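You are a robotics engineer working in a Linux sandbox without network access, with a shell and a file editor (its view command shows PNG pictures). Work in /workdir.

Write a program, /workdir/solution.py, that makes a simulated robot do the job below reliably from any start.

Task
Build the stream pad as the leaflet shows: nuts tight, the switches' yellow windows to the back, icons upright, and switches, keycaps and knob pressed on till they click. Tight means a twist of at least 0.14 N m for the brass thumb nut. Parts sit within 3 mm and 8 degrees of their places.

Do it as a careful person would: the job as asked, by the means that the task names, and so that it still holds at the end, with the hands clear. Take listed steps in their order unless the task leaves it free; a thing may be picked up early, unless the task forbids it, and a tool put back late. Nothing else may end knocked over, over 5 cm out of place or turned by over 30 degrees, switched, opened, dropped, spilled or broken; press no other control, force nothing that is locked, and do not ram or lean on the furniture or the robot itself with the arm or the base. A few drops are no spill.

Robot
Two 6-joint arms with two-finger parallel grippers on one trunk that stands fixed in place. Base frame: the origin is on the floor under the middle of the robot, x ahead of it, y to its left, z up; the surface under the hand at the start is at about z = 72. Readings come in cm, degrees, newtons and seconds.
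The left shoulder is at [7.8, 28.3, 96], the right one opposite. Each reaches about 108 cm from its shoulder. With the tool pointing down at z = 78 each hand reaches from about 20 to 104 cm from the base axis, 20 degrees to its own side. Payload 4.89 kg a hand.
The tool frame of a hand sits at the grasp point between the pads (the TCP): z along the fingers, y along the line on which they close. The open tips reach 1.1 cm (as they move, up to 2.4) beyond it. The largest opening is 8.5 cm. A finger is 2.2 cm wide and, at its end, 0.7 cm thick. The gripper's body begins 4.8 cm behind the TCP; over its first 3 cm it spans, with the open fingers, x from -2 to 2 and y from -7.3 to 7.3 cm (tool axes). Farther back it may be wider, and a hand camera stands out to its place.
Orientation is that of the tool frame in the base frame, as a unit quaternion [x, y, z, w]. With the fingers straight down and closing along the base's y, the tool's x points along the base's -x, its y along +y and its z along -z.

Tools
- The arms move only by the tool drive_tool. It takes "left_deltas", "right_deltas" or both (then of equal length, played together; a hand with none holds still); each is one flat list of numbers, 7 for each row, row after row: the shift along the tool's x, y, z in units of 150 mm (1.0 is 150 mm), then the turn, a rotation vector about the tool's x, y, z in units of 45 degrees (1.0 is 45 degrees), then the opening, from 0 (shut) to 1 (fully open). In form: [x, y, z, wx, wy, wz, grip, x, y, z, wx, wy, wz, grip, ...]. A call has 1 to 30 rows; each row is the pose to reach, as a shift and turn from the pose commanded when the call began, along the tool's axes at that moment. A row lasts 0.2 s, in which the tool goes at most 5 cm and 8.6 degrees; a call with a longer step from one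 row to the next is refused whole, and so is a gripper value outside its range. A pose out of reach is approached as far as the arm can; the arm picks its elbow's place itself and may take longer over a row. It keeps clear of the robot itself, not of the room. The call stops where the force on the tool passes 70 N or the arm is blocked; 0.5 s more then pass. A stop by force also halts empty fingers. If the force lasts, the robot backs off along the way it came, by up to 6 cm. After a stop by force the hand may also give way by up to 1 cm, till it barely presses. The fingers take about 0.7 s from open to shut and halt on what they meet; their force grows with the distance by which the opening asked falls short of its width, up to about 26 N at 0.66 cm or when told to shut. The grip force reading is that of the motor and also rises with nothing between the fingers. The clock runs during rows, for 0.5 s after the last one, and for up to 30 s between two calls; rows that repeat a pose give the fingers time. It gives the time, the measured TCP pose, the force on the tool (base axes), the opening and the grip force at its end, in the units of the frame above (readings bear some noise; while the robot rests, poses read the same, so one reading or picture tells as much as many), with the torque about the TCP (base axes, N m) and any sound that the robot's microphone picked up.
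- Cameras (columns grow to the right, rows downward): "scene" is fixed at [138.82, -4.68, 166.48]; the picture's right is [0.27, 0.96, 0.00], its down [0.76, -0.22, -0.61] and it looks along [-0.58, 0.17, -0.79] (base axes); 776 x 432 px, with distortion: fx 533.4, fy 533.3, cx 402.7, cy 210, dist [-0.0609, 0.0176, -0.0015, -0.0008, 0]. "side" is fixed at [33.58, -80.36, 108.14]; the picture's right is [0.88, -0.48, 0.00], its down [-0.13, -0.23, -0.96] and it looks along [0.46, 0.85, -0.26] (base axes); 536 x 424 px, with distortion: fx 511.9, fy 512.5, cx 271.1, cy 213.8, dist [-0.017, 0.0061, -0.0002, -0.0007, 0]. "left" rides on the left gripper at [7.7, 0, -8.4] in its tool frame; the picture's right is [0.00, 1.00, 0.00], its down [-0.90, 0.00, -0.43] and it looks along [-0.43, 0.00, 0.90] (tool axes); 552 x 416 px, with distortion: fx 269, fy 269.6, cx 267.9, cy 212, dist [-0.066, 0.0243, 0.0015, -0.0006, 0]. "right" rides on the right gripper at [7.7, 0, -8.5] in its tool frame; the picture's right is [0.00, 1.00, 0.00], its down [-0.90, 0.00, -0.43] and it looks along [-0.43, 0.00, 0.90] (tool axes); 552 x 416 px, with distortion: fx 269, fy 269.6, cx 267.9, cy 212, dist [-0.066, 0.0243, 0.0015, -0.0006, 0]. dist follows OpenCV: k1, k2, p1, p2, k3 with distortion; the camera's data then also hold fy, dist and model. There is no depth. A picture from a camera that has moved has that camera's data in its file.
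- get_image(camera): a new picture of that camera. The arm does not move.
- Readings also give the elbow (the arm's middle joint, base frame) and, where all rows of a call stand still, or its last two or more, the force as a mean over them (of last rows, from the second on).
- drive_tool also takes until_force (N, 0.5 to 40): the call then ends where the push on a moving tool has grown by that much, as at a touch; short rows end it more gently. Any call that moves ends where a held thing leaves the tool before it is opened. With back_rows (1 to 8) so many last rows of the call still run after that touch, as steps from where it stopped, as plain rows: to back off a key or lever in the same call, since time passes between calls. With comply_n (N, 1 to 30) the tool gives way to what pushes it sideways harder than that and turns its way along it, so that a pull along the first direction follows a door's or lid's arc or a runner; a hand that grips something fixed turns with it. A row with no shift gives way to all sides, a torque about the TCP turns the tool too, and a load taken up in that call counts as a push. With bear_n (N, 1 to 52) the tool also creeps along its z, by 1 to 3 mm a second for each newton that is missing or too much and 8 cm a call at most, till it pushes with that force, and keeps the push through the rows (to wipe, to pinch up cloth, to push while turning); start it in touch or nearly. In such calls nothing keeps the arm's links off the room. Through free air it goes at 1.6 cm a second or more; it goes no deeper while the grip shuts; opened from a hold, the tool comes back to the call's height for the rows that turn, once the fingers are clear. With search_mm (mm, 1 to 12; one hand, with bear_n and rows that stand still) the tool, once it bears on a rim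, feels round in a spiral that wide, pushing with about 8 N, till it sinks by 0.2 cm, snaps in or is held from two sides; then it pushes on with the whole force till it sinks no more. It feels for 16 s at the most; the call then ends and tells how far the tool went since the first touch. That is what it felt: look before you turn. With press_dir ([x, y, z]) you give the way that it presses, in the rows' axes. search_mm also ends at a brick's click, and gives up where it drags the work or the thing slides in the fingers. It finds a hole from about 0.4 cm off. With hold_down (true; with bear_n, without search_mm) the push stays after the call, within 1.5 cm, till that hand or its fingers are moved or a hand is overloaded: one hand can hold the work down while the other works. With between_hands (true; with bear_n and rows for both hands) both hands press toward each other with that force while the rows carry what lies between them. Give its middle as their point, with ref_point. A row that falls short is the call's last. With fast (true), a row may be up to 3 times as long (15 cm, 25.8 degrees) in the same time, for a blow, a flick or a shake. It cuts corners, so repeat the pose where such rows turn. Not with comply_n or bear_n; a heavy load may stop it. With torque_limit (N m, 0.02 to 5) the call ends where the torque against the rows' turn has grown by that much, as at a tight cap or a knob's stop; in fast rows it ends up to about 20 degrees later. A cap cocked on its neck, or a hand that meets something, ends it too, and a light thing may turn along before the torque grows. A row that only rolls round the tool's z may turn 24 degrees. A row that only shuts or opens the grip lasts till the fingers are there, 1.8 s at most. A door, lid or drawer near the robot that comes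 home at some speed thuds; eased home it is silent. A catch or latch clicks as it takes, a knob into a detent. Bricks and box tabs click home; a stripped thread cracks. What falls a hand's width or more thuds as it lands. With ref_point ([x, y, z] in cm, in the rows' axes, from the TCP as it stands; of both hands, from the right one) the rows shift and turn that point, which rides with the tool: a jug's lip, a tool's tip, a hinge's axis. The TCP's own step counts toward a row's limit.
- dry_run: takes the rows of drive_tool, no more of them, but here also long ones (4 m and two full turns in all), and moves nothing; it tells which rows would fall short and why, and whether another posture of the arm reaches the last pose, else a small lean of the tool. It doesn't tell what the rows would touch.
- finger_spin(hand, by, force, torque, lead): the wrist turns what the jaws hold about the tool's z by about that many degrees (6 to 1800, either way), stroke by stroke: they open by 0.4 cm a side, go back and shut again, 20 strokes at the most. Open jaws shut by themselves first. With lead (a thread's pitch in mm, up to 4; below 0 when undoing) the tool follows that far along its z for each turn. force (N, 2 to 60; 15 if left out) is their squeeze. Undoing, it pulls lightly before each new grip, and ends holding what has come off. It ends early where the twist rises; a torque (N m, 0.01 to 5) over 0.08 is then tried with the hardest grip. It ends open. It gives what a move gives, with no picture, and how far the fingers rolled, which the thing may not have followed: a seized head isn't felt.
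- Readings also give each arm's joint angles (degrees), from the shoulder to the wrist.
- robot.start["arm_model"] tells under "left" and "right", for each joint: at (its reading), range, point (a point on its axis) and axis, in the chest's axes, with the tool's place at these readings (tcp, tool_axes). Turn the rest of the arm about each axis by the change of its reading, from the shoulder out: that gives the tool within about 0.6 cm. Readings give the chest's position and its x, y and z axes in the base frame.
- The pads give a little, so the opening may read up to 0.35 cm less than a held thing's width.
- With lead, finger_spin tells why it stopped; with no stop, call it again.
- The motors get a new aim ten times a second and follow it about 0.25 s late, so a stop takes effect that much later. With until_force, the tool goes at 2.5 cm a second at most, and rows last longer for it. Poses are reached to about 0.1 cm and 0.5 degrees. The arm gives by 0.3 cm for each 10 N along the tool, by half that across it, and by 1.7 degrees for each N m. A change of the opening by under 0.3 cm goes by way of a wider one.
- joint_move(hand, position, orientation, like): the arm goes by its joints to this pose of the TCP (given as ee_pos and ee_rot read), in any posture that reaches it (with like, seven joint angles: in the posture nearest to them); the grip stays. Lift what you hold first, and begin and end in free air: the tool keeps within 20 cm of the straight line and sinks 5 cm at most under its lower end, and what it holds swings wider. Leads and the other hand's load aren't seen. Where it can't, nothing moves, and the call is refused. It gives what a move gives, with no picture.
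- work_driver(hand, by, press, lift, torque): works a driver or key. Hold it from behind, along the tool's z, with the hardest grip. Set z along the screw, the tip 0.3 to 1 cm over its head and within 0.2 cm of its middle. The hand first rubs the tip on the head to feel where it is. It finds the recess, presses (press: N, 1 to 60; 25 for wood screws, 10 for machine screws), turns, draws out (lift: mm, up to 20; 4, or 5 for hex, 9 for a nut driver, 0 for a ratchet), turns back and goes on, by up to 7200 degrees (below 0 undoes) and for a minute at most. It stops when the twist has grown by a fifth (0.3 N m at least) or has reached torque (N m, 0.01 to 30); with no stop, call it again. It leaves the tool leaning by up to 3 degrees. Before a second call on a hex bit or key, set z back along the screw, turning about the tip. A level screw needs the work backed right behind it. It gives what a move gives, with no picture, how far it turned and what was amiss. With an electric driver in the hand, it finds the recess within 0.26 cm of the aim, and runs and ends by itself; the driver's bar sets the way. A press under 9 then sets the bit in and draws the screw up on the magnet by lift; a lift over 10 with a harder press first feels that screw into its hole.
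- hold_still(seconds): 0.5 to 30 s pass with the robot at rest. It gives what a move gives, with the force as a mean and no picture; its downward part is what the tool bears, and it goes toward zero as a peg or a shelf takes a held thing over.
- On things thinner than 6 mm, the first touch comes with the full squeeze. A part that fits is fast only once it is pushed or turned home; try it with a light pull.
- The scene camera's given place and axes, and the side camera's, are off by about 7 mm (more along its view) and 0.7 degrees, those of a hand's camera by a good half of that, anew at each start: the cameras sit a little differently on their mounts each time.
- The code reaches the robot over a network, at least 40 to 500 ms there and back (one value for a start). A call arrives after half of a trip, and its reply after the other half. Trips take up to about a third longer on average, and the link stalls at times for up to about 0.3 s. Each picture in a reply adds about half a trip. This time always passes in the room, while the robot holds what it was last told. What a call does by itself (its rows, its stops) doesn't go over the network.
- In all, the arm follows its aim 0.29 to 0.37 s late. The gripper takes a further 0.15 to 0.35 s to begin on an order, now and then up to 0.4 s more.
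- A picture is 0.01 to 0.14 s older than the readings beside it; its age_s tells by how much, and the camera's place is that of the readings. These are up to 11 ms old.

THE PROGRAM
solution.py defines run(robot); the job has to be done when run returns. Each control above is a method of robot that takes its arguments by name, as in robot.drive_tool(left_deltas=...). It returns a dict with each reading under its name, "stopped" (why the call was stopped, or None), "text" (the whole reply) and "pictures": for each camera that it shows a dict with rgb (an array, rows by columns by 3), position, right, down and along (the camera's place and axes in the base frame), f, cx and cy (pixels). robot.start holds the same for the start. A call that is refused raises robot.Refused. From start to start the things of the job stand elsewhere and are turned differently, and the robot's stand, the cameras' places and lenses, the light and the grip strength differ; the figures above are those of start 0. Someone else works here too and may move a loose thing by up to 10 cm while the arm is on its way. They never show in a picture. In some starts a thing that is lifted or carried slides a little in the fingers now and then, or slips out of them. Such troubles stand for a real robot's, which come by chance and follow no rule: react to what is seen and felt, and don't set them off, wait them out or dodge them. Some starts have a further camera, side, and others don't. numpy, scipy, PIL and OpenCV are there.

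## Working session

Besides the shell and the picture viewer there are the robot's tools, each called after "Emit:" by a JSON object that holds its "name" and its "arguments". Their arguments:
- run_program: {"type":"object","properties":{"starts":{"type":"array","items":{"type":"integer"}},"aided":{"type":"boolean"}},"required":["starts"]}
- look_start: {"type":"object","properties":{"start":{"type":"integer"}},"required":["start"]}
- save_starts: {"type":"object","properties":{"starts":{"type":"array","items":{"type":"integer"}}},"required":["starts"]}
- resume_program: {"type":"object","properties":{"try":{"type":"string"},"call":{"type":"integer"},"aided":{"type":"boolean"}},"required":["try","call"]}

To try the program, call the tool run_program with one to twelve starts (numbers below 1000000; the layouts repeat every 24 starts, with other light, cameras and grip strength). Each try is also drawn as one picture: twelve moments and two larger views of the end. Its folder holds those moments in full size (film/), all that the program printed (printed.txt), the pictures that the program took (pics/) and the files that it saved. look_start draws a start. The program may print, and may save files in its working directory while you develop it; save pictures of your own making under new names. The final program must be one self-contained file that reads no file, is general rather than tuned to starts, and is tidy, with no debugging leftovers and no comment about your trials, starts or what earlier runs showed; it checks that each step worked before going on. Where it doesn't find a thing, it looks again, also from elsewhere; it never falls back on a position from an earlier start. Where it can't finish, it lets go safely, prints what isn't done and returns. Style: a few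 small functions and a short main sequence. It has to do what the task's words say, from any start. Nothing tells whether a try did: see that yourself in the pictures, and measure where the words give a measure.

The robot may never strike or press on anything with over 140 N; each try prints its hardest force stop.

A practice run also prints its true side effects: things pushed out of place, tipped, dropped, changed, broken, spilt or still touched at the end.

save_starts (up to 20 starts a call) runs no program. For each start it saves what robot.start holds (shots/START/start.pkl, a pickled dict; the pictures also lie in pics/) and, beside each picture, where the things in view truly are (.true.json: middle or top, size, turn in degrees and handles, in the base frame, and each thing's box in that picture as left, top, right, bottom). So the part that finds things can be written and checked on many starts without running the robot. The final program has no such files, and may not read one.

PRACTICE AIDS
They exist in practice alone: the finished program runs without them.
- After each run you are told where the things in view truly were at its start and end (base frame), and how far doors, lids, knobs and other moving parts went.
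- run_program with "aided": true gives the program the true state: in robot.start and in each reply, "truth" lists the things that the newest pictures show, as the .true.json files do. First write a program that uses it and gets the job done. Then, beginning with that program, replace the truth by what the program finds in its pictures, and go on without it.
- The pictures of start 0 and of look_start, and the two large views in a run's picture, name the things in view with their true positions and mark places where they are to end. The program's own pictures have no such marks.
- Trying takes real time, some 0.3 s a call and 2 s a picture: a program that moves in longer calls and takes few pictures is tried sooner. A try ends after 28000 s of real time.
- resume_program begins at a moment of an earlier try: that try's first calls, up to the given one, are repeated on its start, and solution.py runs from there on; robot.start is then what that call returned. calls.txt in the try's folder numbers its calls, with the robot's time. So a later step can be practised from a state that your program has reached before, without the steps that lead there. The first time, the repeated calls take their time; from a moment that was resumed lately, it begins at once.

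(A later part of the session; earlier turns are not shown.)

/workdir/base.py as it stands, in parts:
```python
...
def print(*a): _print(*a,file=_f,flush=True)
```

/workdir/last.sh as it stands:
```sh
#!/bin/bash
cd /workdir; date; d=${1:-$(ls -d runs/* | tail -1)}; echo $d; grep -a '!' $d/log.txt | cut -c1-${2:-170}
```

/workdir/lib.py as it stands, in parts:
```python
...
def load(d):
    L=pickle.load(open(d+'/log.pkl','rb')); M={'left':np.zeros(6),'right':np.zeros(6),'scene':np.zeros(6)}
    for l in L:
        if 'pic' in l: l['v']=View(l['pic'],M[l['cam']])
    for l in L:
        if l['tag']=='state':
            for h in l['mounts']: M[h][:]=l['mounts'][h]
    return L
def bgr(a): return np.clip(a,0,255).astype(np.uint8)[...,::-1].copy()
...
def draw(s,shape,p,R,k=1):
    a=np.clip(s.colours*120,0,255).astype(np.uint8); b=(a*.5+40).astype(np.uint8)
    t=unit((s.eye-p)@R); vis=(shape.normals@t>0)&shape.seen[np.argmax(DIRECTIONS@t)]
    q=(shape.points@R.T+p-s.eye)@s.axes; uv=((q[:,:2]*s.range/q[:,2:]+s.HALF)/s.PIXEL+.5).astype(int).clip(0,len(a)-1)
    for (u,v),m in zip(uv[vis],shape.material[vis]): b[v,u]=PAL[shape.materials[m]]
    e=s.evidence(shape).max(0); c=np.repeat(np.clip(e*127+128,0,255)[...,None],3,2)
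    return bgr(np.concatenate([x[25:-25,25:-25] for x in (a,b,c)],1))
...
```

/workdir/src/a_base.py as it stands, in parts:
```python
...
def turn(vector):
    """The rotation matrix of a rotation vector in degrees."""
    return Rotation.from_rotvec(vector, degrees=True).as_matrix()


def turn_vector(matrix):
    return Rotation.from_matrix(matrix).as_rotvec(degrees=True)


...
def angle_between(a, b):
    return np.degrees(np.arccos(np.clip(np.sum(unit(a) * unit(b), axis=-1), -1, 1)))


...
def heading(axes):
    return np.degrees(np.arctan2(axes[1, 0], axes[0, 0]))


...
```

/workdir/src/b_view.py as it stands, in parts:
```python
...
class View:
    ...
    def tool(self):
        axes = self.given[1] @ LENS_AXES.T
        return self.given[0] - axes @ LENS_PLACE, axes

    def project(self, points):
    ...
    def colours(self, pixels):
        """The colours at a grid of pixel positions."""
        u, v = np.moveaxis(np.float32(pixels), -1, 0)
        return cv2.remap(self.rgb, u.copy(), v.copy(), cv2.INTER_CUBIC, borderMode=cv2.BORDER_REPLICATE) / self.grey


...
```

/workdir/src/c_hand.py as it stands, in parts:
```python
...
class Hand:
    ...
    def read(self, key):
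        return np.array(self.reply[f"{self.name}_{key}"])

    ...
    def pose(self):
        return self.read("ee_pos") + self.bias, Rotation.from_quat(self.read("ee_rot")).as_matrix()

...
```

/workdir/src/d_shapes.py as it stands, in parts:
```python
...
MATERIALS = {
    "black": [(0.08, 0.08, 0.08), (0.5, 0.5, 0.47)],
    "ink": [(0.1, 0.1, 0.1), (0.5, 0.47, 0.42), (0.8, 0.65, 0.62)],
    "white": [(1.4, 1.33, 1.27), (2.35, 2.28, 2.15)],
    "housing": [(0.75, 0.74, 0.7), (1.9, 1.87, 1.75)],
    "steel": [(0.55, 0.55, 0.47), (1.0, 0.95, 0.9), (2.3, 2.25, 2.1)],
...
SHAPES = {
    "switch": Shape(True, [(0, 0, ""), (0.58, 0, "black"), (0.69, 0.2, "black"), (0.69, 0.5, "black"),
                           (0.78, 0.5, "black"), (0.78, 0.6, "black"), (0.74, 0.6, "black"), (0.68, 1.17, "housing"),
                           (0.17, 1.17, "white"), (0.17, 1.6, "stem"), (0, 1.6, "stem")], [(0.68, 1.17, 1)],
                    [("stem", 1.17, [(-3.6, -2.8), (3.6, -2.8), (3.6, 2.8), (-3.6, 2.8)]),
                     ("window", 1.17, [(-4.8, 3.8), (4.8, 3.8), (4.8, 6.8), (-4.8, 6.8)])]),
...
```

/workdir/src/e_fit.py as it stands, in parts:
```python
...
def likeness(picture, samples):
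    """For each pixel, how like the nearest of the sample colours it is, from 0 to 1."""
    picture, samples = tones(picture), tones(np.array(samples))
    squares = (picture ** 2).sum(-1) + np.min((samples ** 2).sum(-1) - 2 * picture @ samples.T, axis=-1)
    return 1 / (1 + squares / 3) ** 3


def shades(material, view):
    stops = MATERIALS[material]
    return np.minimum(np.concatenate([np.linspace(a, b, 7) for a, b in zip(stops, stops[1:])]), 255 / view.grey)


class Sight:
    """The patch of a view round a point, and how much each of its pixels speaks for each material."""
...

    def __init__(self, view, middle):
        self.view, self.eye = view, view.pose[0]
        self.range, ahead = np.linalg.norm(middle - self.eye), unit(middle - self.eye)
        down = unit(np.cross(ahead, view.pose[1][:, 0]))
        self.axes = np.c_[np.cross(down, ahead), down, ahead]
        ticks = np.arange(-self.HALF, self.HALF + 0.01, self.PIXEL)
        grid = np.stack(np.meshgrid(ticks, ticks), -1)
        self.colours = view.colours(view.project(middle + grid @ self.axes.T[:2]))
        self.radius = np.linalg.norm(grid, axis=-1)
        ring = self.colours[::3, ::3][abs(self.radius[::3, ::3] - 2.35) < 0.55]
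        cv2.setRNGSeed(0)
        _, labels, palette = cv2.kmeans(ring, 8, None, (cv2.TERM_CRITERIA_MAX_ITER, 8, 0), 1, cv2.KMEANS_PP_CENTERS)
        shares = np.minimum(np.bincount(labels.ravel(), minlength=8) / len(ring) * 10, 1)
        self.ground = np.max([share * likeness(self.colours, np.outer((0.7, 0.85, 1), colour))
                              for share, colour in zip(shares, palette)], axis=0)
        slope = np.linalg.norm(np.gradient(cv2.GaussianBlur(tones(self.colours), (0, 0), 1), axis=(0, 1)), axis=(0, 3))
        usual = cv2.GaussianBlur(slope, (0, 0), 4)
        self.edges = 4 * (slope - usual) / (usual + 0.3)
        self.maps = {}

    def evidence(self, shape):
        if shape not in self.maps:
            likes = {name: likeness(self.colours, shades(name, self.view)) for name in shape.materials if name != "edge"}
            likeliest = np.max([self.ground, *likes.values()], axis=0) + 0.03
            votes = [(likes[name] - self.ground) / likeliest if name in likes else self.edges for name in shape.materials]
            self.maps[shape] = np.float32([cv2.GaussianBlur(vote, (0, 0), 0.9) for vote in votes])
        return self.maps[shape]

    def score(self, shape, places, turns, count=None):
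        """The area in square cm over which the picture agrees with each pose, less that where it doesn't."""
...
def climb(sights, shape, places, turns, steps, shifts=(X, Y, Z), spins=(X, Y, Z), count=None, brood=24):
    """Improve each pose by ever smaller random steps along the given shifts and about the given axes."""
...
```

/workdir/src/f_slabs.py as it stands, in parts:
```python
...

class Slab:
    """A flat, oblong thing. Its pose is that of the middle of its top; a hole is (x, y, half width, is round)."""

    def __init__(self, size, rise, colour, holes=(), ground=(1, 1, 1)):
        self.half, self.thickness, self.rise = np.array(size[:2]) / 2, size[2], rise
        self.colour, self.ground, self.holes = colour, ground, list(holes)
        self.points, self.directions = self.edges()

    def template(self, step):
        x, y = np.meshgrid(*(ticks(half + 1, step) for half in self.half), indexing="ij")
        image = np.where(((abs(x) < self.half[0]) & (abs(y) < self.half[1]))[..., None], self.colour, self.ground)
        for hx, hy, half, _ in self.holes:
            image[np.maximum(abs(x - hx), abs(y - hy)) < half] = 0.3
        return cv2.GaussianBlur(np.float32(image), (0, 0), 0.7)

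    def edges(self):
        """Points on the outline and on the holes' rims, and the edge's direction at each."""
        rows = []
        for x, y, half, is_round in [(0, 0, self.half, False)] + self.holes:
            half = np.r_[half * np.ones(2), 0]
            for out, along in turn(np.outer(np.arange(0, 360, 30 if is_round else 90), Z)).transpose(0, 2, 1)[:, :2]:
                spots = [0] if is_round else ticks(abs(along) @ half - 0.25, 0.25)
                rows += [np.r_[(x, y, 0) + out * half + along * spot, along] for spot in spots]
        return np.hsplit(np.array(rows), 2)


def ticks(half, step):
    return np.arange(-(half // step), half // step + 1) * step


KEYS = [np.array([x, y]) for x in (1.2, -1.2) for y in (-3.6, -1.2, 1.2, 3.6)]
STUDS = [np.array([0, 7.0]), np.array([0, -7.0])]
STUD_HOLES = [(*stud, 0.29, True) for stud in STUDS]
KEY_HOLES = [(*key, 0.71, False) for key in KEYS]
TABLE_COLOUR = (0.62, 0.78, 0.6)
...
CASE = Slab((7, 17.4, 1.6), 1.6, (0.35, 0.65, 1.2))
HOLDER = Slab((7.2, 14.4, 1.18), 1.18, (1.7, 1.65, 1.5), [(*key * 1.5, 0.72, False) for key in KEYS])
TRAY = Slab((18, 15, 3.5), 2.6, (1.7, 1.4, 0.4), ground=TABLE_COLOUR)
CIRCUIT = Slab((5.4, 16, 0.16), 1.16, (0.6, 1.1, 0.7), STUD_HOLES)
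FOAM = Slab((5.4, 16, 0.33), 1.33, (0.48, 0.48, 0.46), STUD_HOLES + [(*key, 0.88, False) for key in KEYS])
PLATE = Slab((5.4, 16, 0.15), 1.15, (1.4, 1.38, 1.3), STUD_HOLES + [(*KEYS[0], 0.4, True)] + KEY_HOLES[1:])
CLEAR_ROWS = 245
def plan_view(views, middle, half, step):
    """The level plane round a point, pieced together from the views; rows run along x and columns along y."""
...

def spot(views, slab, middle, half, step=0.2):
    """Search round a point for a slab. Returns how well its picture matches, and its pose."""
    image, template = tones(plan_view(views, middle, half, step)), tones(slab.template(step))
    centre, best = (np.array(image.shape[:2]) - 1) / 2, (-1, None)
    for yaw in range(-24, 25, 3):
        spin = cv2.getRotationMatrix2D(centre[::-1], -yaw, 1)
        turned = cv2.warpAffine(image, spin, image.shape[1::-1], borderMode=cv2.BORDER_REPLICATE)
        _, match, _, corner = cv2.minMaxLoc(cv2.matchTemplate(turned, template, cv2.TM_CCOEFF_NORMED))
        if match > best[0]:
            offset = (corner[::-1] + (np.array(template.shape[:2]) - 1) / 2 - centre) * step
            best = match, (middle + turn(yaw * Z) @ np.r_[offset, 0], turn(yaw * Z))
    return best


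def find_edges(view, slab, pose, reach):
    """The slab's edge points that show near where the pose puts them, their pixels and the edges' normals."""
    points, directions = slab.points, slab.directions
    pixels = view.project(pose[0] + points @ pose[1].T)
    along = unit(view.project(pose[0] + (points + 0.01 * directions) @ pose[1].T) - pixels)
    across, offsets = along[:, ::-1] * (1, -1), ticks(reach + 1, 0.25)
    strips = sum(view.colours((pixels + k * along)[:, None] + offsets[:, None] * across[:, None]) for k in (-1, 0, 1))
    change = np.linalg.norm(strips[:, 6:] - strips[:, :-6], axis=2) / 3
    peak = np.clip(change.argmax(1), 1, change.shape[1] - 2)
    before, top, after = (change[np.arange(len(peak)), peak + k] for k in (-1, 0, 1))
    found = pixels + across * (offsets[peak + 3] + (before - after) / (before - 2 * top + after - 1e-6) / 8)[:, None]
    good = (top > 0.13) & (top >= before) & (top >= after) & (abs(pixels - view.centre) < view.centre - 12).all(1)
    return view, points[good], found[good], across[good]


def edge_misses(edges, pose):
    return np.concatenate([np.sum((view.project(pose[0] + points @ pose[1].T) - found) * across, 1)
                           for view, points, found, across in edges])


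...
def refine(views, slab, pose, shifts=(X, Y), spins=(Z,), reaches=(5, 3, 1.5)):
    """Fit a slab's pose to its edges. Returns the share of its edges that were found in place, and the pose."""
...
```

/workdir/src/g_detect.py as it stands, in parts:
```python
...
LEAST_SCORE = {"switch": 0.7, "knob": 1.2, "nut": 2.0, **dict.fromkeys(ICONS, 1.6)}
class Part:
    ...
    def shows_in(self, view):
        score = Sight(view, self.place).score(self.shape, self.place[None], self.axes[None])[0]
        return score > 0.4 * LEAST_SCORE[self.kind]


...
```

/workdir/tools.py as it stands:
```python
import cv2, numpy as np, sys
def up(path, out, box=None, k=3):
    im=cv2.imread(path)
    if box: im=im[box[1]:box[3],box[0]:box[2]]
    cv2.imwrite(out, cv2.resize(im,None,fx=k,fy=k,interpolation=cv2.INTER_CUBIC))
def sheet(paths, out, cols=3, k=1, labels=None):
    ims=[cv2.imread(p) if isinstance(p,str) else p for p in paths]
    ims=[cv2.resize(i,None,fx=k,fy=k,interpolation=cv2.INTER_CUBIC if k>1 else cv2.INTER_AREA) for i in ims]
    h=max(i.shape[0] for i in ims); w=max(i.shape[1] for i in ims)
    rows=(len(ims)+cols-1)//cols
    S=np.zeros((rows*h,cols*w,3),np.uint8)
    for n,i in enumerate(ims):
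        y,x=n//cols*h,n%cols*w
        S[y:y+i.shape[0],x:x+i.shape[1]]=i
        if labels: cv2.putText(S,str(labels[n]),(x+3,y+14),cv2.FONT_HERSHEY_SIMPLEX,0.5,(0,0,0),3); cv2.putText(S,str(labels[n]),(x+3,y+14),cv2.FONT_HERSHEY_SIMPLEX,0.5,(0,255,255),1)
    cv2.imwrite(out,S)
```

```bash
cd /workdir && ./last.sh runs/017_start2 150 | head -24; ./last.sh runs/017_start0 150 | head -120
```

```text
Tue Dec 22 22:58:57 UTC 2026
runs/017_start2
! measure 0.59 [76.22  1.51 74.47] 0.29
! measure 0.93 [71.72 29.48 74.03] -0.09
55 ! l t83  [71.68 29.4  78.64] F [-0.4 -0.5  0.4] w 7.04 
58 ! l t86 {'until_force': 4} [71.69 29.47 75.67] F [ 0.6 -0.1 -0.2] w 7.04 
60 ! l t89  [71.65 29.5  75.56] F [ 0.6 -0.9  0.9] w 5.4 
63 ! l t93  [74.59 12.19 80.87] F [-0.3  1.3  0. ] w 1.42 STOP stopped in row 6 (left hand): the held thing left the tool; the commanded pose is now t
! TROUBLE left hand: stopped in row 6 (left hand): the held thing left the tool; the commanded pose is now the measured one
64 ! l t99  [75.83  0.65 83.02] F [0.  0.2 0.3] w 8.51 
! measure 0.58 [76.21  1.52 74.47] 0.41
! Traceback (most recent call last):
! wall 149 cpu 15
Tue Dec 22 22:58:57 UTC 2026
runs/017_start0
! measure 0.64 [76.12  1.49 74.48] 0.38
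! measure 0.94 [71.65 29.48 74.04] 0.08
55 ! l t84  [71.69 29.48 78.59] F [ 0.1 -0.2  1.2] w 7.05 
58 ! l t87 {'until_force': 4} [71.8  29.45 75.75] F [0.6 0.  0.6] w 7.05 
60 ! l t90  [71.72 29.5  75.64] F [-0.5  0.   3. ] w 5.39 
! in hand 0.78 [-0.    0.03  0.  ] -0.015501050157408276
70 ! l t104 {'until_force': 4} [76.17  1.43 76.52] F [ 1.  -0.2 -0.1] w 5.39 STOP
! height [-0.05 -0.06  0.28]
71 ! l t106  [76.17  1.43 76.52] F [ 0.9  0.  -0.5] w 6.78 
73 ! l t110  [75.96  0.13 83.16] F [ 0.9 -0.4 -0.5] w 8.48 
! measure 0.64 [76.12  1.48 74.48] 0.38
! measure 0.79 [80.65 29.48 74.21] 0.01
81 ! l t120  [80.58 29.51 78.7 ] F [-0.5  0.   0.8] w 6.99 
85 ! l t124 {'until_force': 4} [80.83 29.44 75.81] F [-0.3 -0.6  0.5] w 6.99 
88 ! l t128  [80.71 29.45 75.65] F [-0.5  0.4 -0.4] w 5.39 
! in hand 0.76 [0.   0.03 0.  ] 0.48230646918918957
98 ! l t141 {'until_force': 4} [76.26  1.41 77.98] F [-0.3 -0.2 -0.1] w 5.39 STOP
! height [ 0.03 -0.05  1.57]
! in hand 0.45 [-0.   -0.01  0.  ] 0.5318344068900183
105 ! l t149 {'until_force': 4} [76.26  1.4  77.95] F [-0.3 -0.2  1.3] w 5.39 STOP
! height [ 0.03 -0.06  1.54]
106 ! l t152 {'bear_n': 10, 'search_mm': 3} [76.27  1.45 76.59] F [-1.   0.4  3.1] w 5.39 STOP the left tool went since the first touch: [-0.01, 0.06,
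! height [ 0.04 -0.01  0.18]
107 ! l t153  [76.28  1.48 76.49] F [ 0.3 -0.3  0.2] w 6.88 
109 ! l t157  [75.99  0.09 83.07] F [ 0.8  0.4 -0.2] w 8.53 
! measure 0.62 [76.14  1.48 74.48] 0.47
! measure 0.97 [89.63 29.47 74.03] 0.02
117 ! l t169  [89.76 29.44 78.53] F [-0.2 -0.2  0.1] w 7.05 
121 ! l t173 {'until_force': 4} [89.7  29.58 75.71] F [0.3 0.  0.1] w 7.05 
123 ! l t176  [89.79 29.52 75.62] F [-0.7  0.   0.7] w 5.4 
! in hand 0.8 [ 0.01  0.03 -0.  ] 0.45767460003112737
131 ! l t185 {'until_force': 4} [76.27  1.39 78.11] F [-0.1  0.4 -0.1] w 5.4 STOP
! height [ 0.03 -0.15  1.4 ]
! in hand 0.9 [ 0.  0. -0.] 0.434627266379671
138 ! l t194 {'until_force': 4} [76.23  1.57 76.94] F [-0.6  0.7  0.4] w 5.4 STOP
! height [-0.01  0.02  0.23]
139 ! l t195  [76.23  1.56 76.95] F [ 0.2 -0.6 -0.5] w 6.85 
! ===== nut [0. 7.]
! checkpoint 140
141 ! l t199  [95.5  14.3  81.32] F [ 0.6 -0.6  0.2] w 8.51 
! found nut [96.45 13.17 73.58] tilt 0 yaw 77 score 5.3
! bring in left [0.   0.   2.09] 3.199986997221868 tool z [ 0.12 -0.07 -0.99] end 8.0
147 ! l t207  [96.26 13.42 78.83] F [ 0.1 -0.8  0.1] w 3.19 
151 ! l t211 {'until_force': 4} [96.33 13.42 75.72] F [-0.3  0.4  0.2] w 3.19 
154 ! l t215  [96.22 13.36 75.75] F [-0.1 -0.2  0.2] w 2.21 
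158 ! l t222 {'until_force': 2} [81.26 16.6  75.75] F [-0.3 -0.8  0. ] w 2.21 STOP
159 ! l t224  [81.26 16.6  75.75] F [0.2 0.3 0.4] w 3.73 
161 ! l t227  [81.84 15.92 80.19] F [1.  0.3 0.1] w 8.54 
! found nut [81.52 16.58 73.58] tilt 0 yaw 17 score 4.9
165 ! l t233  [81.66 16.59 79.01] F [-0.4  0.7 -0.1] w 3.46 
168 ! l t236 {'until_force': 4} [81.45 16.54 76.13] F [-0.5 -0.1  0.7] w 3.46 
171 ! l t240  [81.58 16.61 75.96] F [-0.1  0.2 -0.3] w 2.17 
! pad 0.84 [0.05 0.03 0.  ] 0.53
! hold [4.02] [ 0.06  0.03 -0.  ] 5 [-0.   -0.    2.31]
179 ! l t248 {'until_force': 3} [76.3   8.43 79.38] F [-1.1  0.4  1.2] w 2.17 STOP
! height [ 0.05 -0.05  1.17] []
180 ! l t256 {'bear_n': 10, 'search_mm': 3} [76.06  8.26 78.57] F [-4.2 -2.7 -0.8] w 2.05 STOP the left tool went since the first touch: [-0.22, -0.2,
! searched [-0.19 -0.22  0.36] []
181 ! l t258  [76.06  8.25 78.57] F [-0.3  0.4 -0.1] w 3.07 
186 ! l t326 {'by': 1200, 'lead': 0.8, 'torque': 0.2} [75.97  8.33 78.44] F [-0.5 -0.7  0.7] w 3.16  fingers rolled: 1050.0 strokes: 7
187 ! l t387 {'by': 1200, 'lead': 0.8, 'torque': 0.2} [76.01  8.43 78.25] F [0.6 0.  0.5] w 3.16  fingers rolled: 900.0 strokes: 6
188 ! l t422 {'by': 1200, 'lead': 0.8, 'torque': 0.2} [76.04  8.47 78.21] F [ 0.3 -0.4 -0.2] w 3.16 STOP fingers rolled: 240.0 strokes: 4 stopped: the
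189 ! l t423  [76.04  8.47 78.21] F [ 0.4 -1.1 -0.3] w 3.58 
! ===== nut [ 0. -7.]
! checkpoint 190
191 ! l t427  [89.33 18.06 80.04] F [-0.8 -0.5 -0.4] w 8.48 
! found nut [89.07 18.47 73.58] tilt 0 yaw 144 score 4.8
195 ! l t432  [89.21 18.42 78.86] F [-0.7  0.2  0.1] w 3.48 
198 ! l t435 {'until_force': 4} [89.11 18.46 76.1 ] F [ 0.2 -0.1 -0.5] w 3.48 
200 ! l t437  [89.12 18.44 75.95] F [-0.6  0.  -0.5] w 2.01 
! pad 0.62 [-0.06 -0.03  0.  ] 0.54
! hold [3.75] [ 0.02  0.02 -0.  ] 5 [-0.01  0.    2.3 ]
209 ! l t448 {'until_force': 3} [76.27 -5.53 78.92] F [ 1.1 -0.5 -0.4] w 2.01 STOP
! height [-0.01 -0.02  0.72] []
210 ! l t449  [76.27 -5.54 78.93] F [-0.1  0.3  0.2] w 3.08 
215 ! l t518 {'by': 1200, 'lead': 0.8, 'torque': 0.2} [76.21 -5.56 78.95] F [-0.5 -0.4 -0.7] w 3.18  fingers rolled: 1070.0 strokes: 7
216 ! l t586 {'by': 1200, 'lead': 0.8, 'torque': 0.2} [76.22 -5.58 78.66] F [1.3 1.1 0.2] w 3.18  fingers rolled: 900.0 strokes: 6
217 ! l t619 {'by': 1200, 'lead': 0.8, 'torque': 0.2} [76.21 -5.57 78.62] F [ 0.  -0.3  0.7] w 3.18 STOP fingers rolled: 202.0 strokes: 4 stopped: the
218 ! l t620  [76.21 -5.57 78.62] F [ 0.4  0.2 -0.5] w 3.54 
! ===== switch [ 1.2 -1.2]
! checkpoint 219
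! found switch [ 88.65 -38.39  72.78] tilt 0 yaw 103 score 2.3
226 ! r t634  [ 88.59 -38.36  78.15] F [-0.2  0.9  0.2] w 2.85 
229 ! r t636 {'until_force': 4} [ 88.69 -38.32  75.21] F [ 1.  -0.3  0.1] w 2.85 
232 ! r t640  [ 88.68 -38.3   75.13] F [0.  0.2 0.2] w 1.4 
! pad 0.54 [ 0.02 -0.13  0.  ] 0.6
! hold [-0.72] [-0.02  0.01 -0.  ] 3 [ 0.01 -0.    2.4 ]
! trouble while holding: it has slid in the fingers
242 ! r t654 {'until_force': 2} [ 72.55 -13.51  76.03] F [ 0.5 -0.1  0.7] w 1.4 STOP
243 ! r t656  [ 72.55 -13.51  76.03] F [-0.6  0.4 -0.8] w 2.87 
! TROUBLE it has slid in the fingers
245 ! r t658  [ 72.82 -12.85  80.07] F [-0.6  0.1 -0.3] w 8.53 
! found switch [ 72.49 -13.59  73.68] tilt 0 yaw 0 score 2.1
249 ! r t663  [ 72.58 -13.44  79.14] F [-0.3  0.   0.1] w 2.86 
252 ! r t666 {'until_force': 4} [ 72.5  -13.52  76.05] F [0.3 0.  0. ] w 2.86 
256 ! r t670  [ 72.5  -13.49  76.07] F [0.8 0.  0.9] w 1.42 
! pad 0.54 [-0.03  0.23  0.  ] 0.58
! hold [-0.48] [-0.04  0.01 -0.  ] 5 [-0.04 -0.    2.44]
! trouble while holding: it has slid in the fingers
266 ! r t683 {'until_force': 2} [ 72.62 -13.34  76.06] F [-1.1  0.8  1.6] w 1.42 STOP
267 ! r t684  [ 72.62 -13.34  76.05] F [0.  0.5 0.1] w 2.99 
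! TROUBLE it has slid in the fingers
269 ! r t687  [ 72.9  -12.99  79.97] F [-0.3  0.8 -0.4] w 8.48 
! found switch [ 72.62 -13.41  73.68] tilt 0 yaw 1 score 2.1
273 ! r t691  [ 72.7  -13.37  78.99] F [0.4 0.3 0. ] w 2.9 
! TROUBLE it has been moved
276 ! r t694  [ 72.75 -12.79  80.01] F [ 0.5 -0.8 -0.5] w 8.5 
! found switch [ 72.62 -13.41  73.68] tilt 0 yaw 1 score 2.1
280 ! r t699  [ 72.65 -13.36  78.99] F [0.5 0.  1. ] w 2.82 
283 ! r t702 {'until_force': 4} [ 72.66 -13.35  76.06] F [ 1.   1.3 -0.1] w 2.82 
286 ! r t706  [ 72.68 -13.28  75.96] F [0.8 1.1 0.6] w 1.4 
! pad 0.56 [ 0.02 -0.24  0.  ] 0.7
! hold [-0.67] [-0.02  0.01 -0.  ] 4 [ 0.   -0.    2.35]
! trouble while holding: it has slid in the fingers
296 ! r t718 {'until_force': 2} [ 72.66 -13.6   75.98] F [ 0.2  0.  -0.2] w 1.4 STOP
297 ! r t719  [ 72.66 -13.6   75.98] F [-0.3 -0.9 -0.1] w 2.92 
! TROUBLE it has slid in the fingers
299 ! r t722  [ 72.81 -12.82  80.03] F [0.1 0.  0.1] w 8.52 
```

```bash
cd /workdir && cat > t20.py <<'E'
from lib import *
L=load(sys.argv[1]); ims=[];small=[]
for i,l in enumerate(L):
    if l['tag']=='hold':
        v=L[i-1]['v']; ims.append(bgr(v.rgb)); S=Sight(v,l['expected'][0]); small.append(draw(S,SHAPES[l['kind']],*l['seen']))
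ims=[ims[k] for k in (0,2,3)]+[np.concatenate(small[:4],0)]
sheet(ims,'tmp/a.png',2,1.1)
E
python3 t20.py runs/017_start0
```

```text
(no output)
```

View /workdir/tmp/a.png

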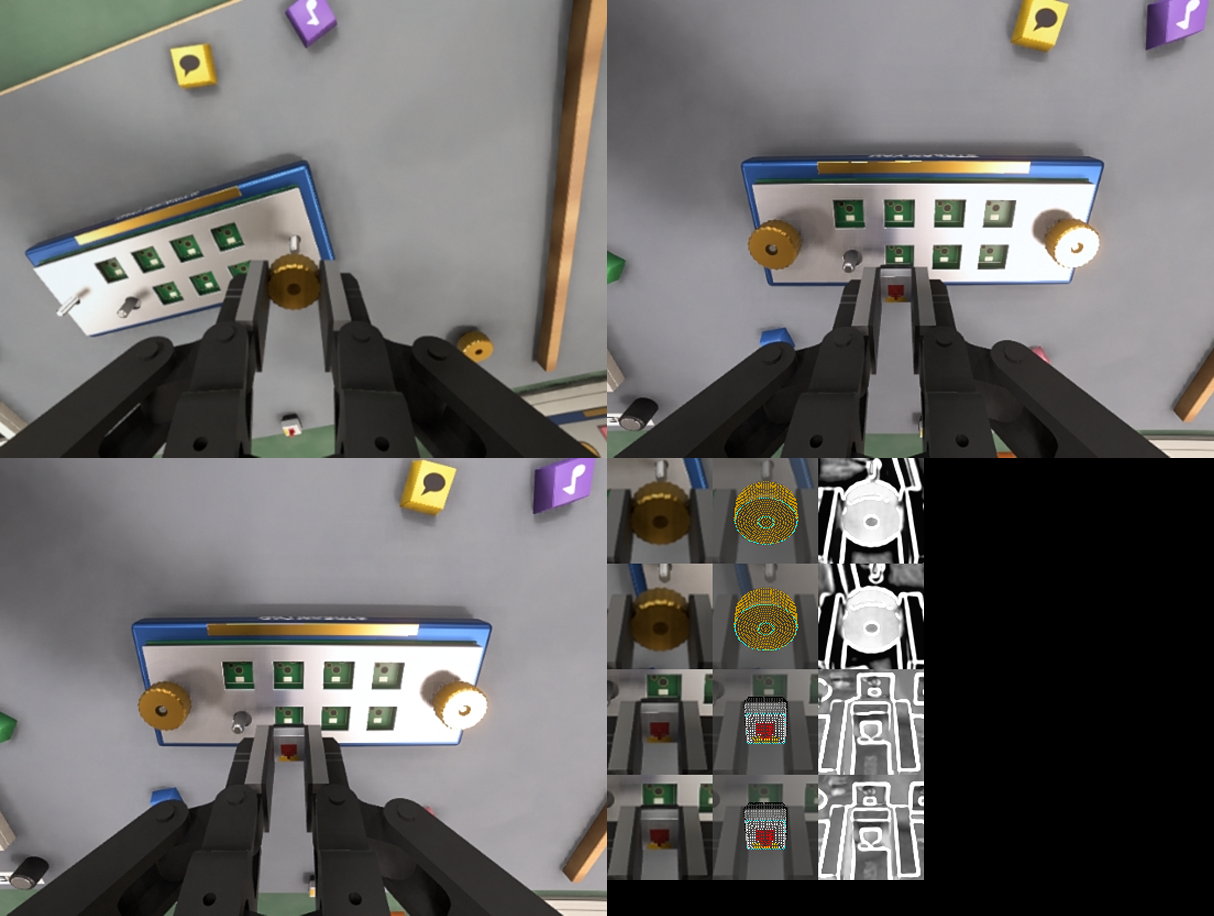

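```bash
cd /workdir && cat > t21.py <<'E'
from lib import *
L=load('runs/017_start2'); P=[l for l in L if l['tag']=='pic']
sheet([bgr(l['v'].rgb) for l in P[-2:]],'tmp/a.png',2,1)
print([ (t['name'],t['centre'],t['tilt'],t['yaw']) for t in P[-1]['truth']['things'] if 'board' in t['name']])
E
python3 t21.py; sed -n '60,64p' runs/017_start2/log.txt | cut -c1-250; grep -a "^6[1-3] " runs/017_start2/log.txt | cut -c1-300; tail -8 runs/017_start2/calls.txt | cut -c1-200
```

```text
58 ! l t86 {'until_force': 4} [71.69 29.47 75.67] F [ 0.6 -0.1 -0.2] w 7.04 
59   l t87  [71.69 29.49 75.54] F [ 0.8 -0.6  0.6] w 7.04 
60 ! l t89  [71.65 29.5  75.56] F [ 0.6 -0.9  0.9] w 5.4 
61   l t90  [71.58 29.49 78.05] F [0.  0.  0.1] w 5.4 
62   l t91  [71.56 29.49 80.81] F [-0.4 -0.1  0. ] w 5.4 
61   l t90  [71.58 29.49 78.05] F [0.  0.  0.1] w 5.4 
62   l t91  [71.56 29.49 80.81] F [-0.4 -0.1  0. ] w 5.4 
63 ! l t93  [74.59 12.19 80.87] F [-0.3  1.3  0. ] w 1.42 STOP stopped in row 6 (left hand): the held thing left the tool; the commanded pose is now the measured one
60 89.2 s drive_tool
61 90.2 s drive_tool
62 91.2 s drive_tool
63 92.9 s drive_tool
64 98.8 s drive_tool
65 98.9 s get_image
66 103.8 s drive_tool
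67 104.0 s get_imageTraceback (most recent call last):
  File "/workdir/t21.py", line 4, in <module>
    print([ (t['name'],t['centre'],t['tilt'],t['yaw']) for t in P[-1]['truth']['things'] if 'board' in t['name']])
                                                                ~~~~~~~~~~~~~~^^^^^^^^^^
TypeError: list indices must be integers or slices, not str
```

View /workdir/tmp/a.png

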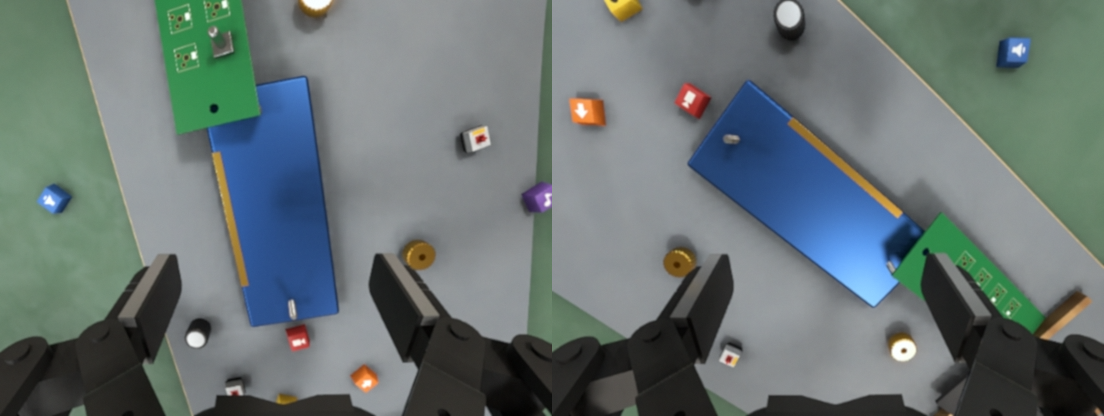

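```bash
cd /workdir && python3 - <<'E'
s=open('src/e_fit.py').read()
s=s.replace('''def shades(material, view):
    stops = MATERIALS[material]
    return np.minimum(np.concatenate([np.linspace(a, b, 7) for a, b in zip(stops, stops[1:])]), 255 / view.grey)
''','''def shades(material, view, lights=(1,)):
    stops = np.array(MATERIALS[material])
    ramps = [np.linspace(a, b, 7) * light for a, b in zip(stops, stops[1:]) for light in lights]
    return np.minimum(np.concatenate(ramps), 255 / view.grey)
''')
s=s.replace('''    def __init__(self, view, middle):
        self.view, self.eye = view, view.pose[0]
''','''    def __init__(self, view, middle, shaded=False):
        self.view, self.eye, self.lights = view, view.pose[0], (1, 0.7, 0.45) if shaded else (1,)
''')
s=s.replace("likes = {name: likeness(self.colours, shades(name, self.view)) for name in shape.materials if name != \"edge\"}","likes = {name: likeness(self.colours, shades(name, self.view, self.lights))\n                     for name in shape.materials if name != \"edge\"}")
open('src/e_fit.py','w').write(s)

s=open('src/g_detect.py').read()
s=s.replace('''        score = Sight(view, self.place).score(self.shape, self.place[None], self.axes[None])[0]
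        return score > 0.4 * LEAST_SCORE[self.kind]
''','''        score = Sight(view, self.place, shaded=True).score(self.shape, self.place[None], self.axes[None])[0]
        return score > 0.3 * LEAST_SCORE[self.kind]
''')
open('src/g_detect.py','w').write(s)

s=open('src/f_slabs.py').read()
a=s.index('class Slab:'); b=s.index('def ticks')
s=s[:a]+'''class Slab:
    """A flat, oblong thing, posed by the middle of its top. A hole or rim is (x, y, height, half width, is round)."""

    def __init__(self, size, rise, colour, holes=(), ground=(1, 1, 1), skirt=0.0):
        self.half, self.thickness, self.rise = np.array(size[:2]) / 2, size[2], rise
        self.colour, self.ground, self.holes, self.skirt = colour, ground, list(holes), skirt
        self.points, self.directions, self.outward = self.edges()

    def template(self, step):
        x, y = np.meshgrid(*(ticks(half + 1, step) for half in self.half), indexing="ij")
        image = np.where(((abs(x) < self.half[0]) & (abs(y) < self.half[1]))[..., None], self.colour, self.ground)
        for hx, hy, _, half, _ in self.holes:
            image[np.maximum(abs(x - hx), abs(y - hy)) < half] = 0.3
        return cv2.GaussianBlur(np.float32(image), (0, 0), 0.7)

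    def edges(self):
        """Points on the outline and on the rims, the edge's direction at each, and which way its wall faces."""
        rows = []
        for k, (*middle, half, is_round) in enumerate([(0, 0, 0, self.half, False)] + self.holes):
            half, facing = np.r_[half * np.ones(2), 0], (-1 if k else 1) * (middle[2] == 0)
            for out, along in turn(np.outer(np.arange(0, 360, 30 if is_round else 90), Z)).transpose(0, 2, 1)[:, :2]:
                spots = [0] if is_round else ticks(abs(along) @ half - 0.25, 0.25)
                rows += [np.r_[middle + out * half + along * spot, along, facing * out] for spot in spots]
        return np.hsplit(np.array(rows), 3)


'''+s[b:]
s=s.replace("(*stud, 0.29, True)","(*stud, 0, 0.29, True)").replace("(*key, 0.71, False)","(*key, 0, 0.71, False)").replace("(*key * 1.5, 0.72, False)","(*key * 1.5, 0, 0.72, False)").replace("(*key, 0.88, False)","(*key, 0, 0.88, False)").replace("(*KEYS[0], 0.4, True)","(*KEYS[0], 0, 0.4, True)")
s=s.replace('''    points, directions = slab.points, slab.directions
''','''    wall_shows = np.sum(((view.pose[0] - pose[0]) @ pose[1] - slab.points) * slab.outward, 1) > 0
    points, directions = slab.points - np.outer(wall_shows * slab.skirt, Z), slab.directions
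''')
s=s.replace("def spot(views, slab, middle, half, step=0.2):","def spot(views, slab, middle, half, step=0.2, yaws=range(-24, 25, 3)):").replace("for yaw in range(-24, 25, 3):","for yaw in yaws:")
open('src/f_slabs.py','w').write(s)
E
cat >> lib.py <<'E'
def tr(l,name):
    t=l['truth']; t=t['things'] if isinstance(t,dict) else t
    return [x for x in t if name in x['name']]
E
cat > t22.py <<'E'
from lib import *
import lib
A=(X,Y,Z)
for d in('runs/017_start0','runs/017_start2'):
    L=load(d); P=[l for l in L if l['tag']=='pic']; V=[l['v'] for l in P]
    print(d,[(i,l['n']) for i,l in enumerate(P)][20:44])
    st=[l for l in L if l['tag']=='state'][0]['poses']
    for sk in(0,1,):
        CASE.skirt=1.6*sk
        for s_ in(CIRCUIT,FOAM,PLATE): s_.skirt=s_.thickness*sk
        sh,p=refine(V[21:23],CASE,st['CASE']); print(sk,'case',round(sh,2),p[0],round(heading(p[1]),2))
        sh,p=refine(V[23:25],CIRCUIT,st['CIRCUIT'],A,A); print(sk,'pcb',round(sh,2),p[0],turn_vector(p[1]))
        if d[-1]=='0':
            for sl,n,i in((FOAM,'FOAM',29),(PLATE,'PLATE',36)):
                sh,p=refine(V[i:i+2],sl,st[n],A,A); print(sk,n,round(sh,2),p[0],turn_vector(p[1]))
            for i,l in enumerate(L):
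                if l['tag']=='hold':
                    t=tr(L[i-1],'switch plate')[0]; c=np.array(t['centre'])
                    sl=Slab((5.4,16,.15),0,0,PLATE.holes[2:]+[(*s,1.4,r,True) for s in STUDS for r in(1.07,.27)]*(l['kind']!='nut'),skirt=.15*sk)
                    sh,p=refine([L[i-1]['v']],sl,(np.r_[c[:2]+.1,75.13],np.eye(3)),reaches=(5,3,1.5)); print('   pad',round(sh,2),p[0]-c,round(heading(p[1]),2),t['yaw'])
    print([t['centre'] for n in('circuit','foam','switch plate') for t in tr(P[23],n)])
    for i,l in enumerate(L):
        if l['tag']=='hold':
            v=L[i-1]['v']; p,R=l['expected']; T=v.tool[1]; sh=SHAPES[l['kind']]
            sc,pp,RR=climb([Sight(v,p,True)],sh,p+np.outer(np.arange(-.9,1,.3),T[:,0]),np.tile(R,(7,1,1)),np.geomspace(.12,.015,12),T.T[:2],T.T[1:2])
            t=min(tr(L[i-1],l['kind'] if l['kind']=='nut' else 'swap'),key=lambda t:np.linalg.norm(t['centre']-p))
            print(l['kind'],sc,T.T@(pp[0]-p),round(angle_between(RR[0][:,2],Z)),t['centre']-pp[0],t['tilt'])
E
python3 t22.py
```

```text
runs/017_start0 [(20, 45), (21, 48), (22, 50), (23, 52), (24, 54), (25, 57), (26, 65), (27, 74), (28, 76), (29, 78), (30, 80), (31, 84), (32, 93), (33, 100), (34, 110), (35, 112), (36, 114), (37, 116), (38, 120), (39, 126), (40, 133), (41, 142), (42, 146), (43, 150)]
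0 case 0.64 [76.12  1.49 74.48] 0.38
0 pcb 0.97 [71.65 29.47 73.99] [0.09 0.36 0.1 ]
0 FOAM 0.79 [80.66 29.48 74.17] [-0.05 -0.09 -0.  ]
0 PLATE 0.98 [89.63 29.46 74.03] [ 0.1  -0.01  0.04]
   pad 0.83 [-0.01  0.02  0.03] 0.52 -90.0
   pad 0.72 [-0.07 -0.01  0.03] 0.56 -89.0
   pad 0.56 [-0.04 -0.07  0.03] 0.61 -89.0
   pad 0.58 [-0.06 -0.06  0.03] 0.6 -89.0
   pad 0.56 [-0.05 -0.07  0.03] 0.7 -89.0
1 case 0.64 [76.12  1.49 74.48] 0.38
1 pcb 0.95 [71.65 29.47 74.  ] [0.1  0.36 0.1 ]
1 FOAM 0.7 [80.65 29.47 74.17] [ 0.02 -0.35  0.01]
1 PLATE 0.92 [89.64 29.46 74.04] [0.17 0.23 0.05]
   pad 0.76 [0.03 0.   0.03] 0.46 -90.0
   pad 0.63 [-0.03 -0.01  0.03] 0.51 -89.0
   pad 0.51 [-0.01 -0.09  0.03] 0.62 -89.0
   pad 0.53 [-0.03 -0.07  0.03] 0.56 -89.0
   pad 0.49 [-0.01 -0.08  0.03] 0.64 -89.0
[[71.7, 29.5, 74.8], [80.7, 29.5, 74.1], [89.7, 29.5, 74.0]]
nut [5.14 5.14 5.14 5.14 5.13 2.97 2.91] [0.06 0.02 0.  ] 5 [ 0.1  -0.07  0.02] 0
nut [4.98 4.97 4.97 4.96 4.96 3.14 2.66] [0.03 0.03 0.  ] 5 [0.12 0.01 0.04] 1
switch [ 0.45  0.45  0.45  0.03 -0.2  -0.25 -0.83] [-0.02  0.01 -0.  ] 0 [0.02 0.04 0.02] 1
switch [ 0.62  0.61  0.6   0.14 -0.03 -0.15 -0.6 ] [-0.04  0.01 -0.  ] 4 [ 0.07  0.03 -0.05] 1
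switch [ 0.51  0.51  0.5   0.06 -0.04 -0.24 -0.7 ] [-0.03  0.01  0.  ] 1 [ 0.04  0.06 -0.06] 1
runs/017_start2 [(20, 45), (21, 48), (22, 50), (23, 52), (24, 54), (25, 57), (26, 65), (27, 67)]
0 case 0.59 [76.22  1.51 74.47] 0.29
0 pcb 0.94 [71.73 29.49 73.97] [-0.19  0.26 -0.09]
1 case 0.59 [76.22  1.51 74.47] 0.29
1 pcb 0.93 [71.73 29.49 73.98] [-0.15  0.39 -0.08]
[[71.7, 29.5, 74.8], [80.7, 29.5, 74.1], [89.7, 29.5, 74.0]]
```

```bash
cd /workdir && python3 - <<'E'
s=open('src/f_slabs.py').read()
s=s.replace(", ground=(1, 1, 1), skirt=0.0):",", ground=(1, 1, 1)):").replace("self.colour, self.ground, self.holes, self.skirt = colour, ground, list(holes), skirt","self.colour, self.ground, self.holes = colour, ground, list(holes)")
s=s.replace("self.points, self.directions, self.outward = self.edges()","self.points, self.directions = self.edges()")
s=s.replace('"""Points on the outline and on the rims, the edge\'s direction at each, and which way its wall faces."""','"""Points on the outline and on the rims, and the edge\'s direction at each."""')
s=s.replace('''        for k, (*middle, half, is_round) in enumerate([(0, 0, 0, self.half, False)] + self.holes):
            half, facing = np.r_[half * np.ones(2), 0], (-1 if k else 1) * (middle[2] == 0)
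''','''        for *middle, half, is_round in [(0, 0, 0, self.half, False)] + self.holes:
            half = np.r_[half * np.ones(2), 0]
''').replace("along * spot, along, facing * out]","along * spot, along]").replace("np.hsplit(np.array(rows), 3)","np.hsplit(np.array(rows), 2)")
s=s.replace('''    wall_shows = np.sum(((view.pose[0] - pose[0]) @ pose[1] - slab.points) * slab.outward, 1) > 0
    points, directions = slab.points - np.outer(wall_shows * slab.skirt, Z), slab.directions
''','''    points, directions = slab.points, slab.directions
''')
open('src/f_slabs.py','w').write(s)
E
cat > t22.py <<'E'
from lib import *
ims=[]
for d in('runs/017_start0','runs/017_start2'):
    L=load(d); P=[l for l in L if l['tag']=='pic']; V=[l['v'] for l in P]
    for v in V[21:23]:
        sh,p=refine([v],CASE,(np.array([76.17,1.5,74.48]),np.eye(3))); print(round(sh,2),p[0],round(heading(p[1]),2))
        c=np.array([p[0][0],p[0][1],74.48]); a=bgr(plan_view([v],c,(4.3,9.5),.033)*125)
        _,pts,found,ac=find_edges(v,CASE,(c,np.eye(3)),4); m=edge_misses([(v,pts,found,ac)],(c,np.eye(3)))
        for q in CASE.points: a[int(round(q[0]/.033))+len(a)//2,int(round(q[1]/.033))+a.shape[1]//2]=(0,0,255)
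        ims.append(a)
sheet(ims,'tmp/a.png',2,1)
E
python3 t22.py
```

```text
0.66 [76.13  1.49 74.48] 0.47
0.6 [76.12  1.49 74.48] 0.28
0.74 [76.26  1.52 74.48] 0.23
0.59 [76.21  1.5  74.48] 0.25
```

View /workdir/tmp/a.png

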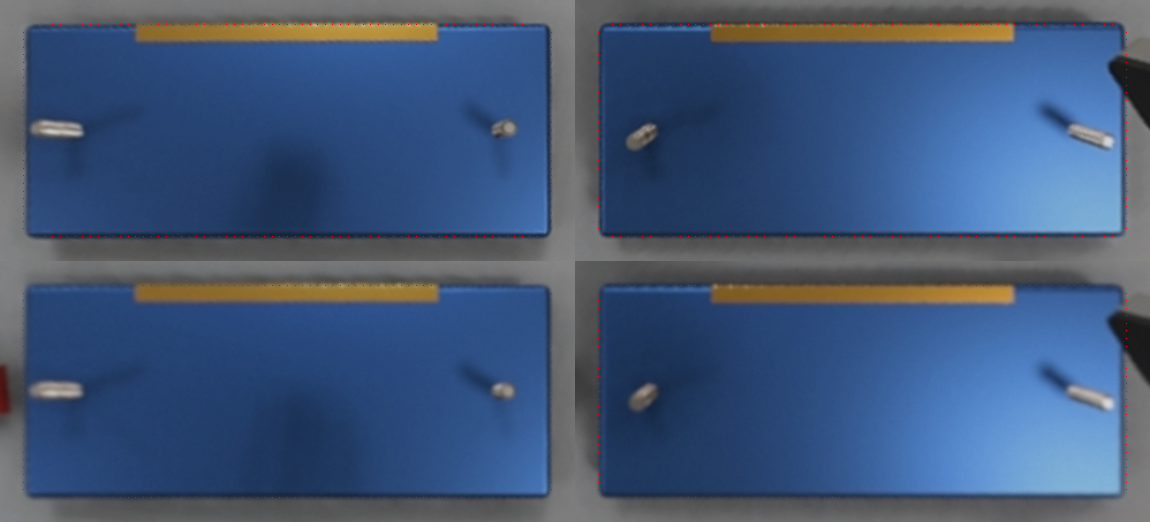

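```bash
cd /workdir && python3 - <<'E'
s=open('src/f_slabs.py').read()
s=s.replace('''    change = np.linalg.norm(strips[:, 6:]''','''    if slab is CASE:
        strips = 3 * strips / strips.mean(2, keepdims=True)
    change = np.linalg.norm(strips[:, 6:]''')
open('src/f_slabs.py','w').write(s)
E
cat > t22.py <<'E'
from lib import *
A=(X,Y,Z)
for d in('runs/017_start0','runs/017_start2'):
    L=load(d); P=[l for l in L if l['tag']=='pic']; V=[l['v'] for l in P]
    for v in [V[21:22],V[22:23],V[21:23]]:
        sh,p=refine(v,CASE,(np.array([76.17,1.5,74.48]),np.eye(3))); print(round(sh,2),p[0],round(heading(p[1]),2))
    sh,p=refine(v,CASE,p,A,A); print(round(sh,2),p[0],turn_vector(p[1]))
E
python3 t22.py
```

```text
0.71 [76.13  1.45 74.48] 0.08
0.82 [76.09  1.51 74.48] 0.07
0.65 [76.11  1.46 74.48] -0.04
0.72 [76.13  1.45 74.38] [ 0.56 -0.66  0.1 ]
0.76 [76.24  1.48 74.48] -0.08
0.81 [76.18  1.52 74.48] -0.2
0.68 [76.2   1.5  74.48] -0.28
0.8 [76.19  1.48 74.4 ] [ 0.26 -1.62 -0.17]
```

```bash
cd /workdir && cat > t23.py <<'E'
from lib import *
import lib
M={}
for d in ['runs/015_start29','runs/015_start43']+sorted(glob.glob('runs/016*')):
    L=load(d); st=[l for l in L if l['tag']=='state'][0]['poses']
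    for l in L:
        if l['tag'] in('survey','cal'):
            for n in('CIRCUIT','FOAM','PLATE'):
                v=l['v']; pts=st[n][0]+np.array([(x,y,0) for x in(-2.35,2.35) for y in range(-7,8)])@st[n][1].T; px=v.project(pts)
                if (abs(px-(276,130))<(260,120)).all() and np.linalg.norm(px[0]-px[-1])>50: M.setdefault(n,[]).append(np.median(v.colours(px[None])[0],0))
for n,c in M.items():
    c=np.array(c); li=c.mean(1); print(n,len(c),'light',np.percentile(li,[0,5,50,95,100]),'green',np.percentile((c[:,1]-(c[:,0]+c[:,2])/2)/li,[0,5,50,95,100]))
E
python3 t23.py
```

```text
CIRCUIT 8 light [0.6  0.62 0.77 0.96 1.02] green [0.24 0.24 0.38 0.69 0.7 ]
FOAM 16 light [0.35 0.36 0.43 0.48 0.5 ] green [-0.03 -0.03 -0.02 -0.    0.  ]
PLATE 8 light [1.21 1.22 1.32 1.39 1.39] green [-0.01 -0.01 -0.    0.    0.  ]
```

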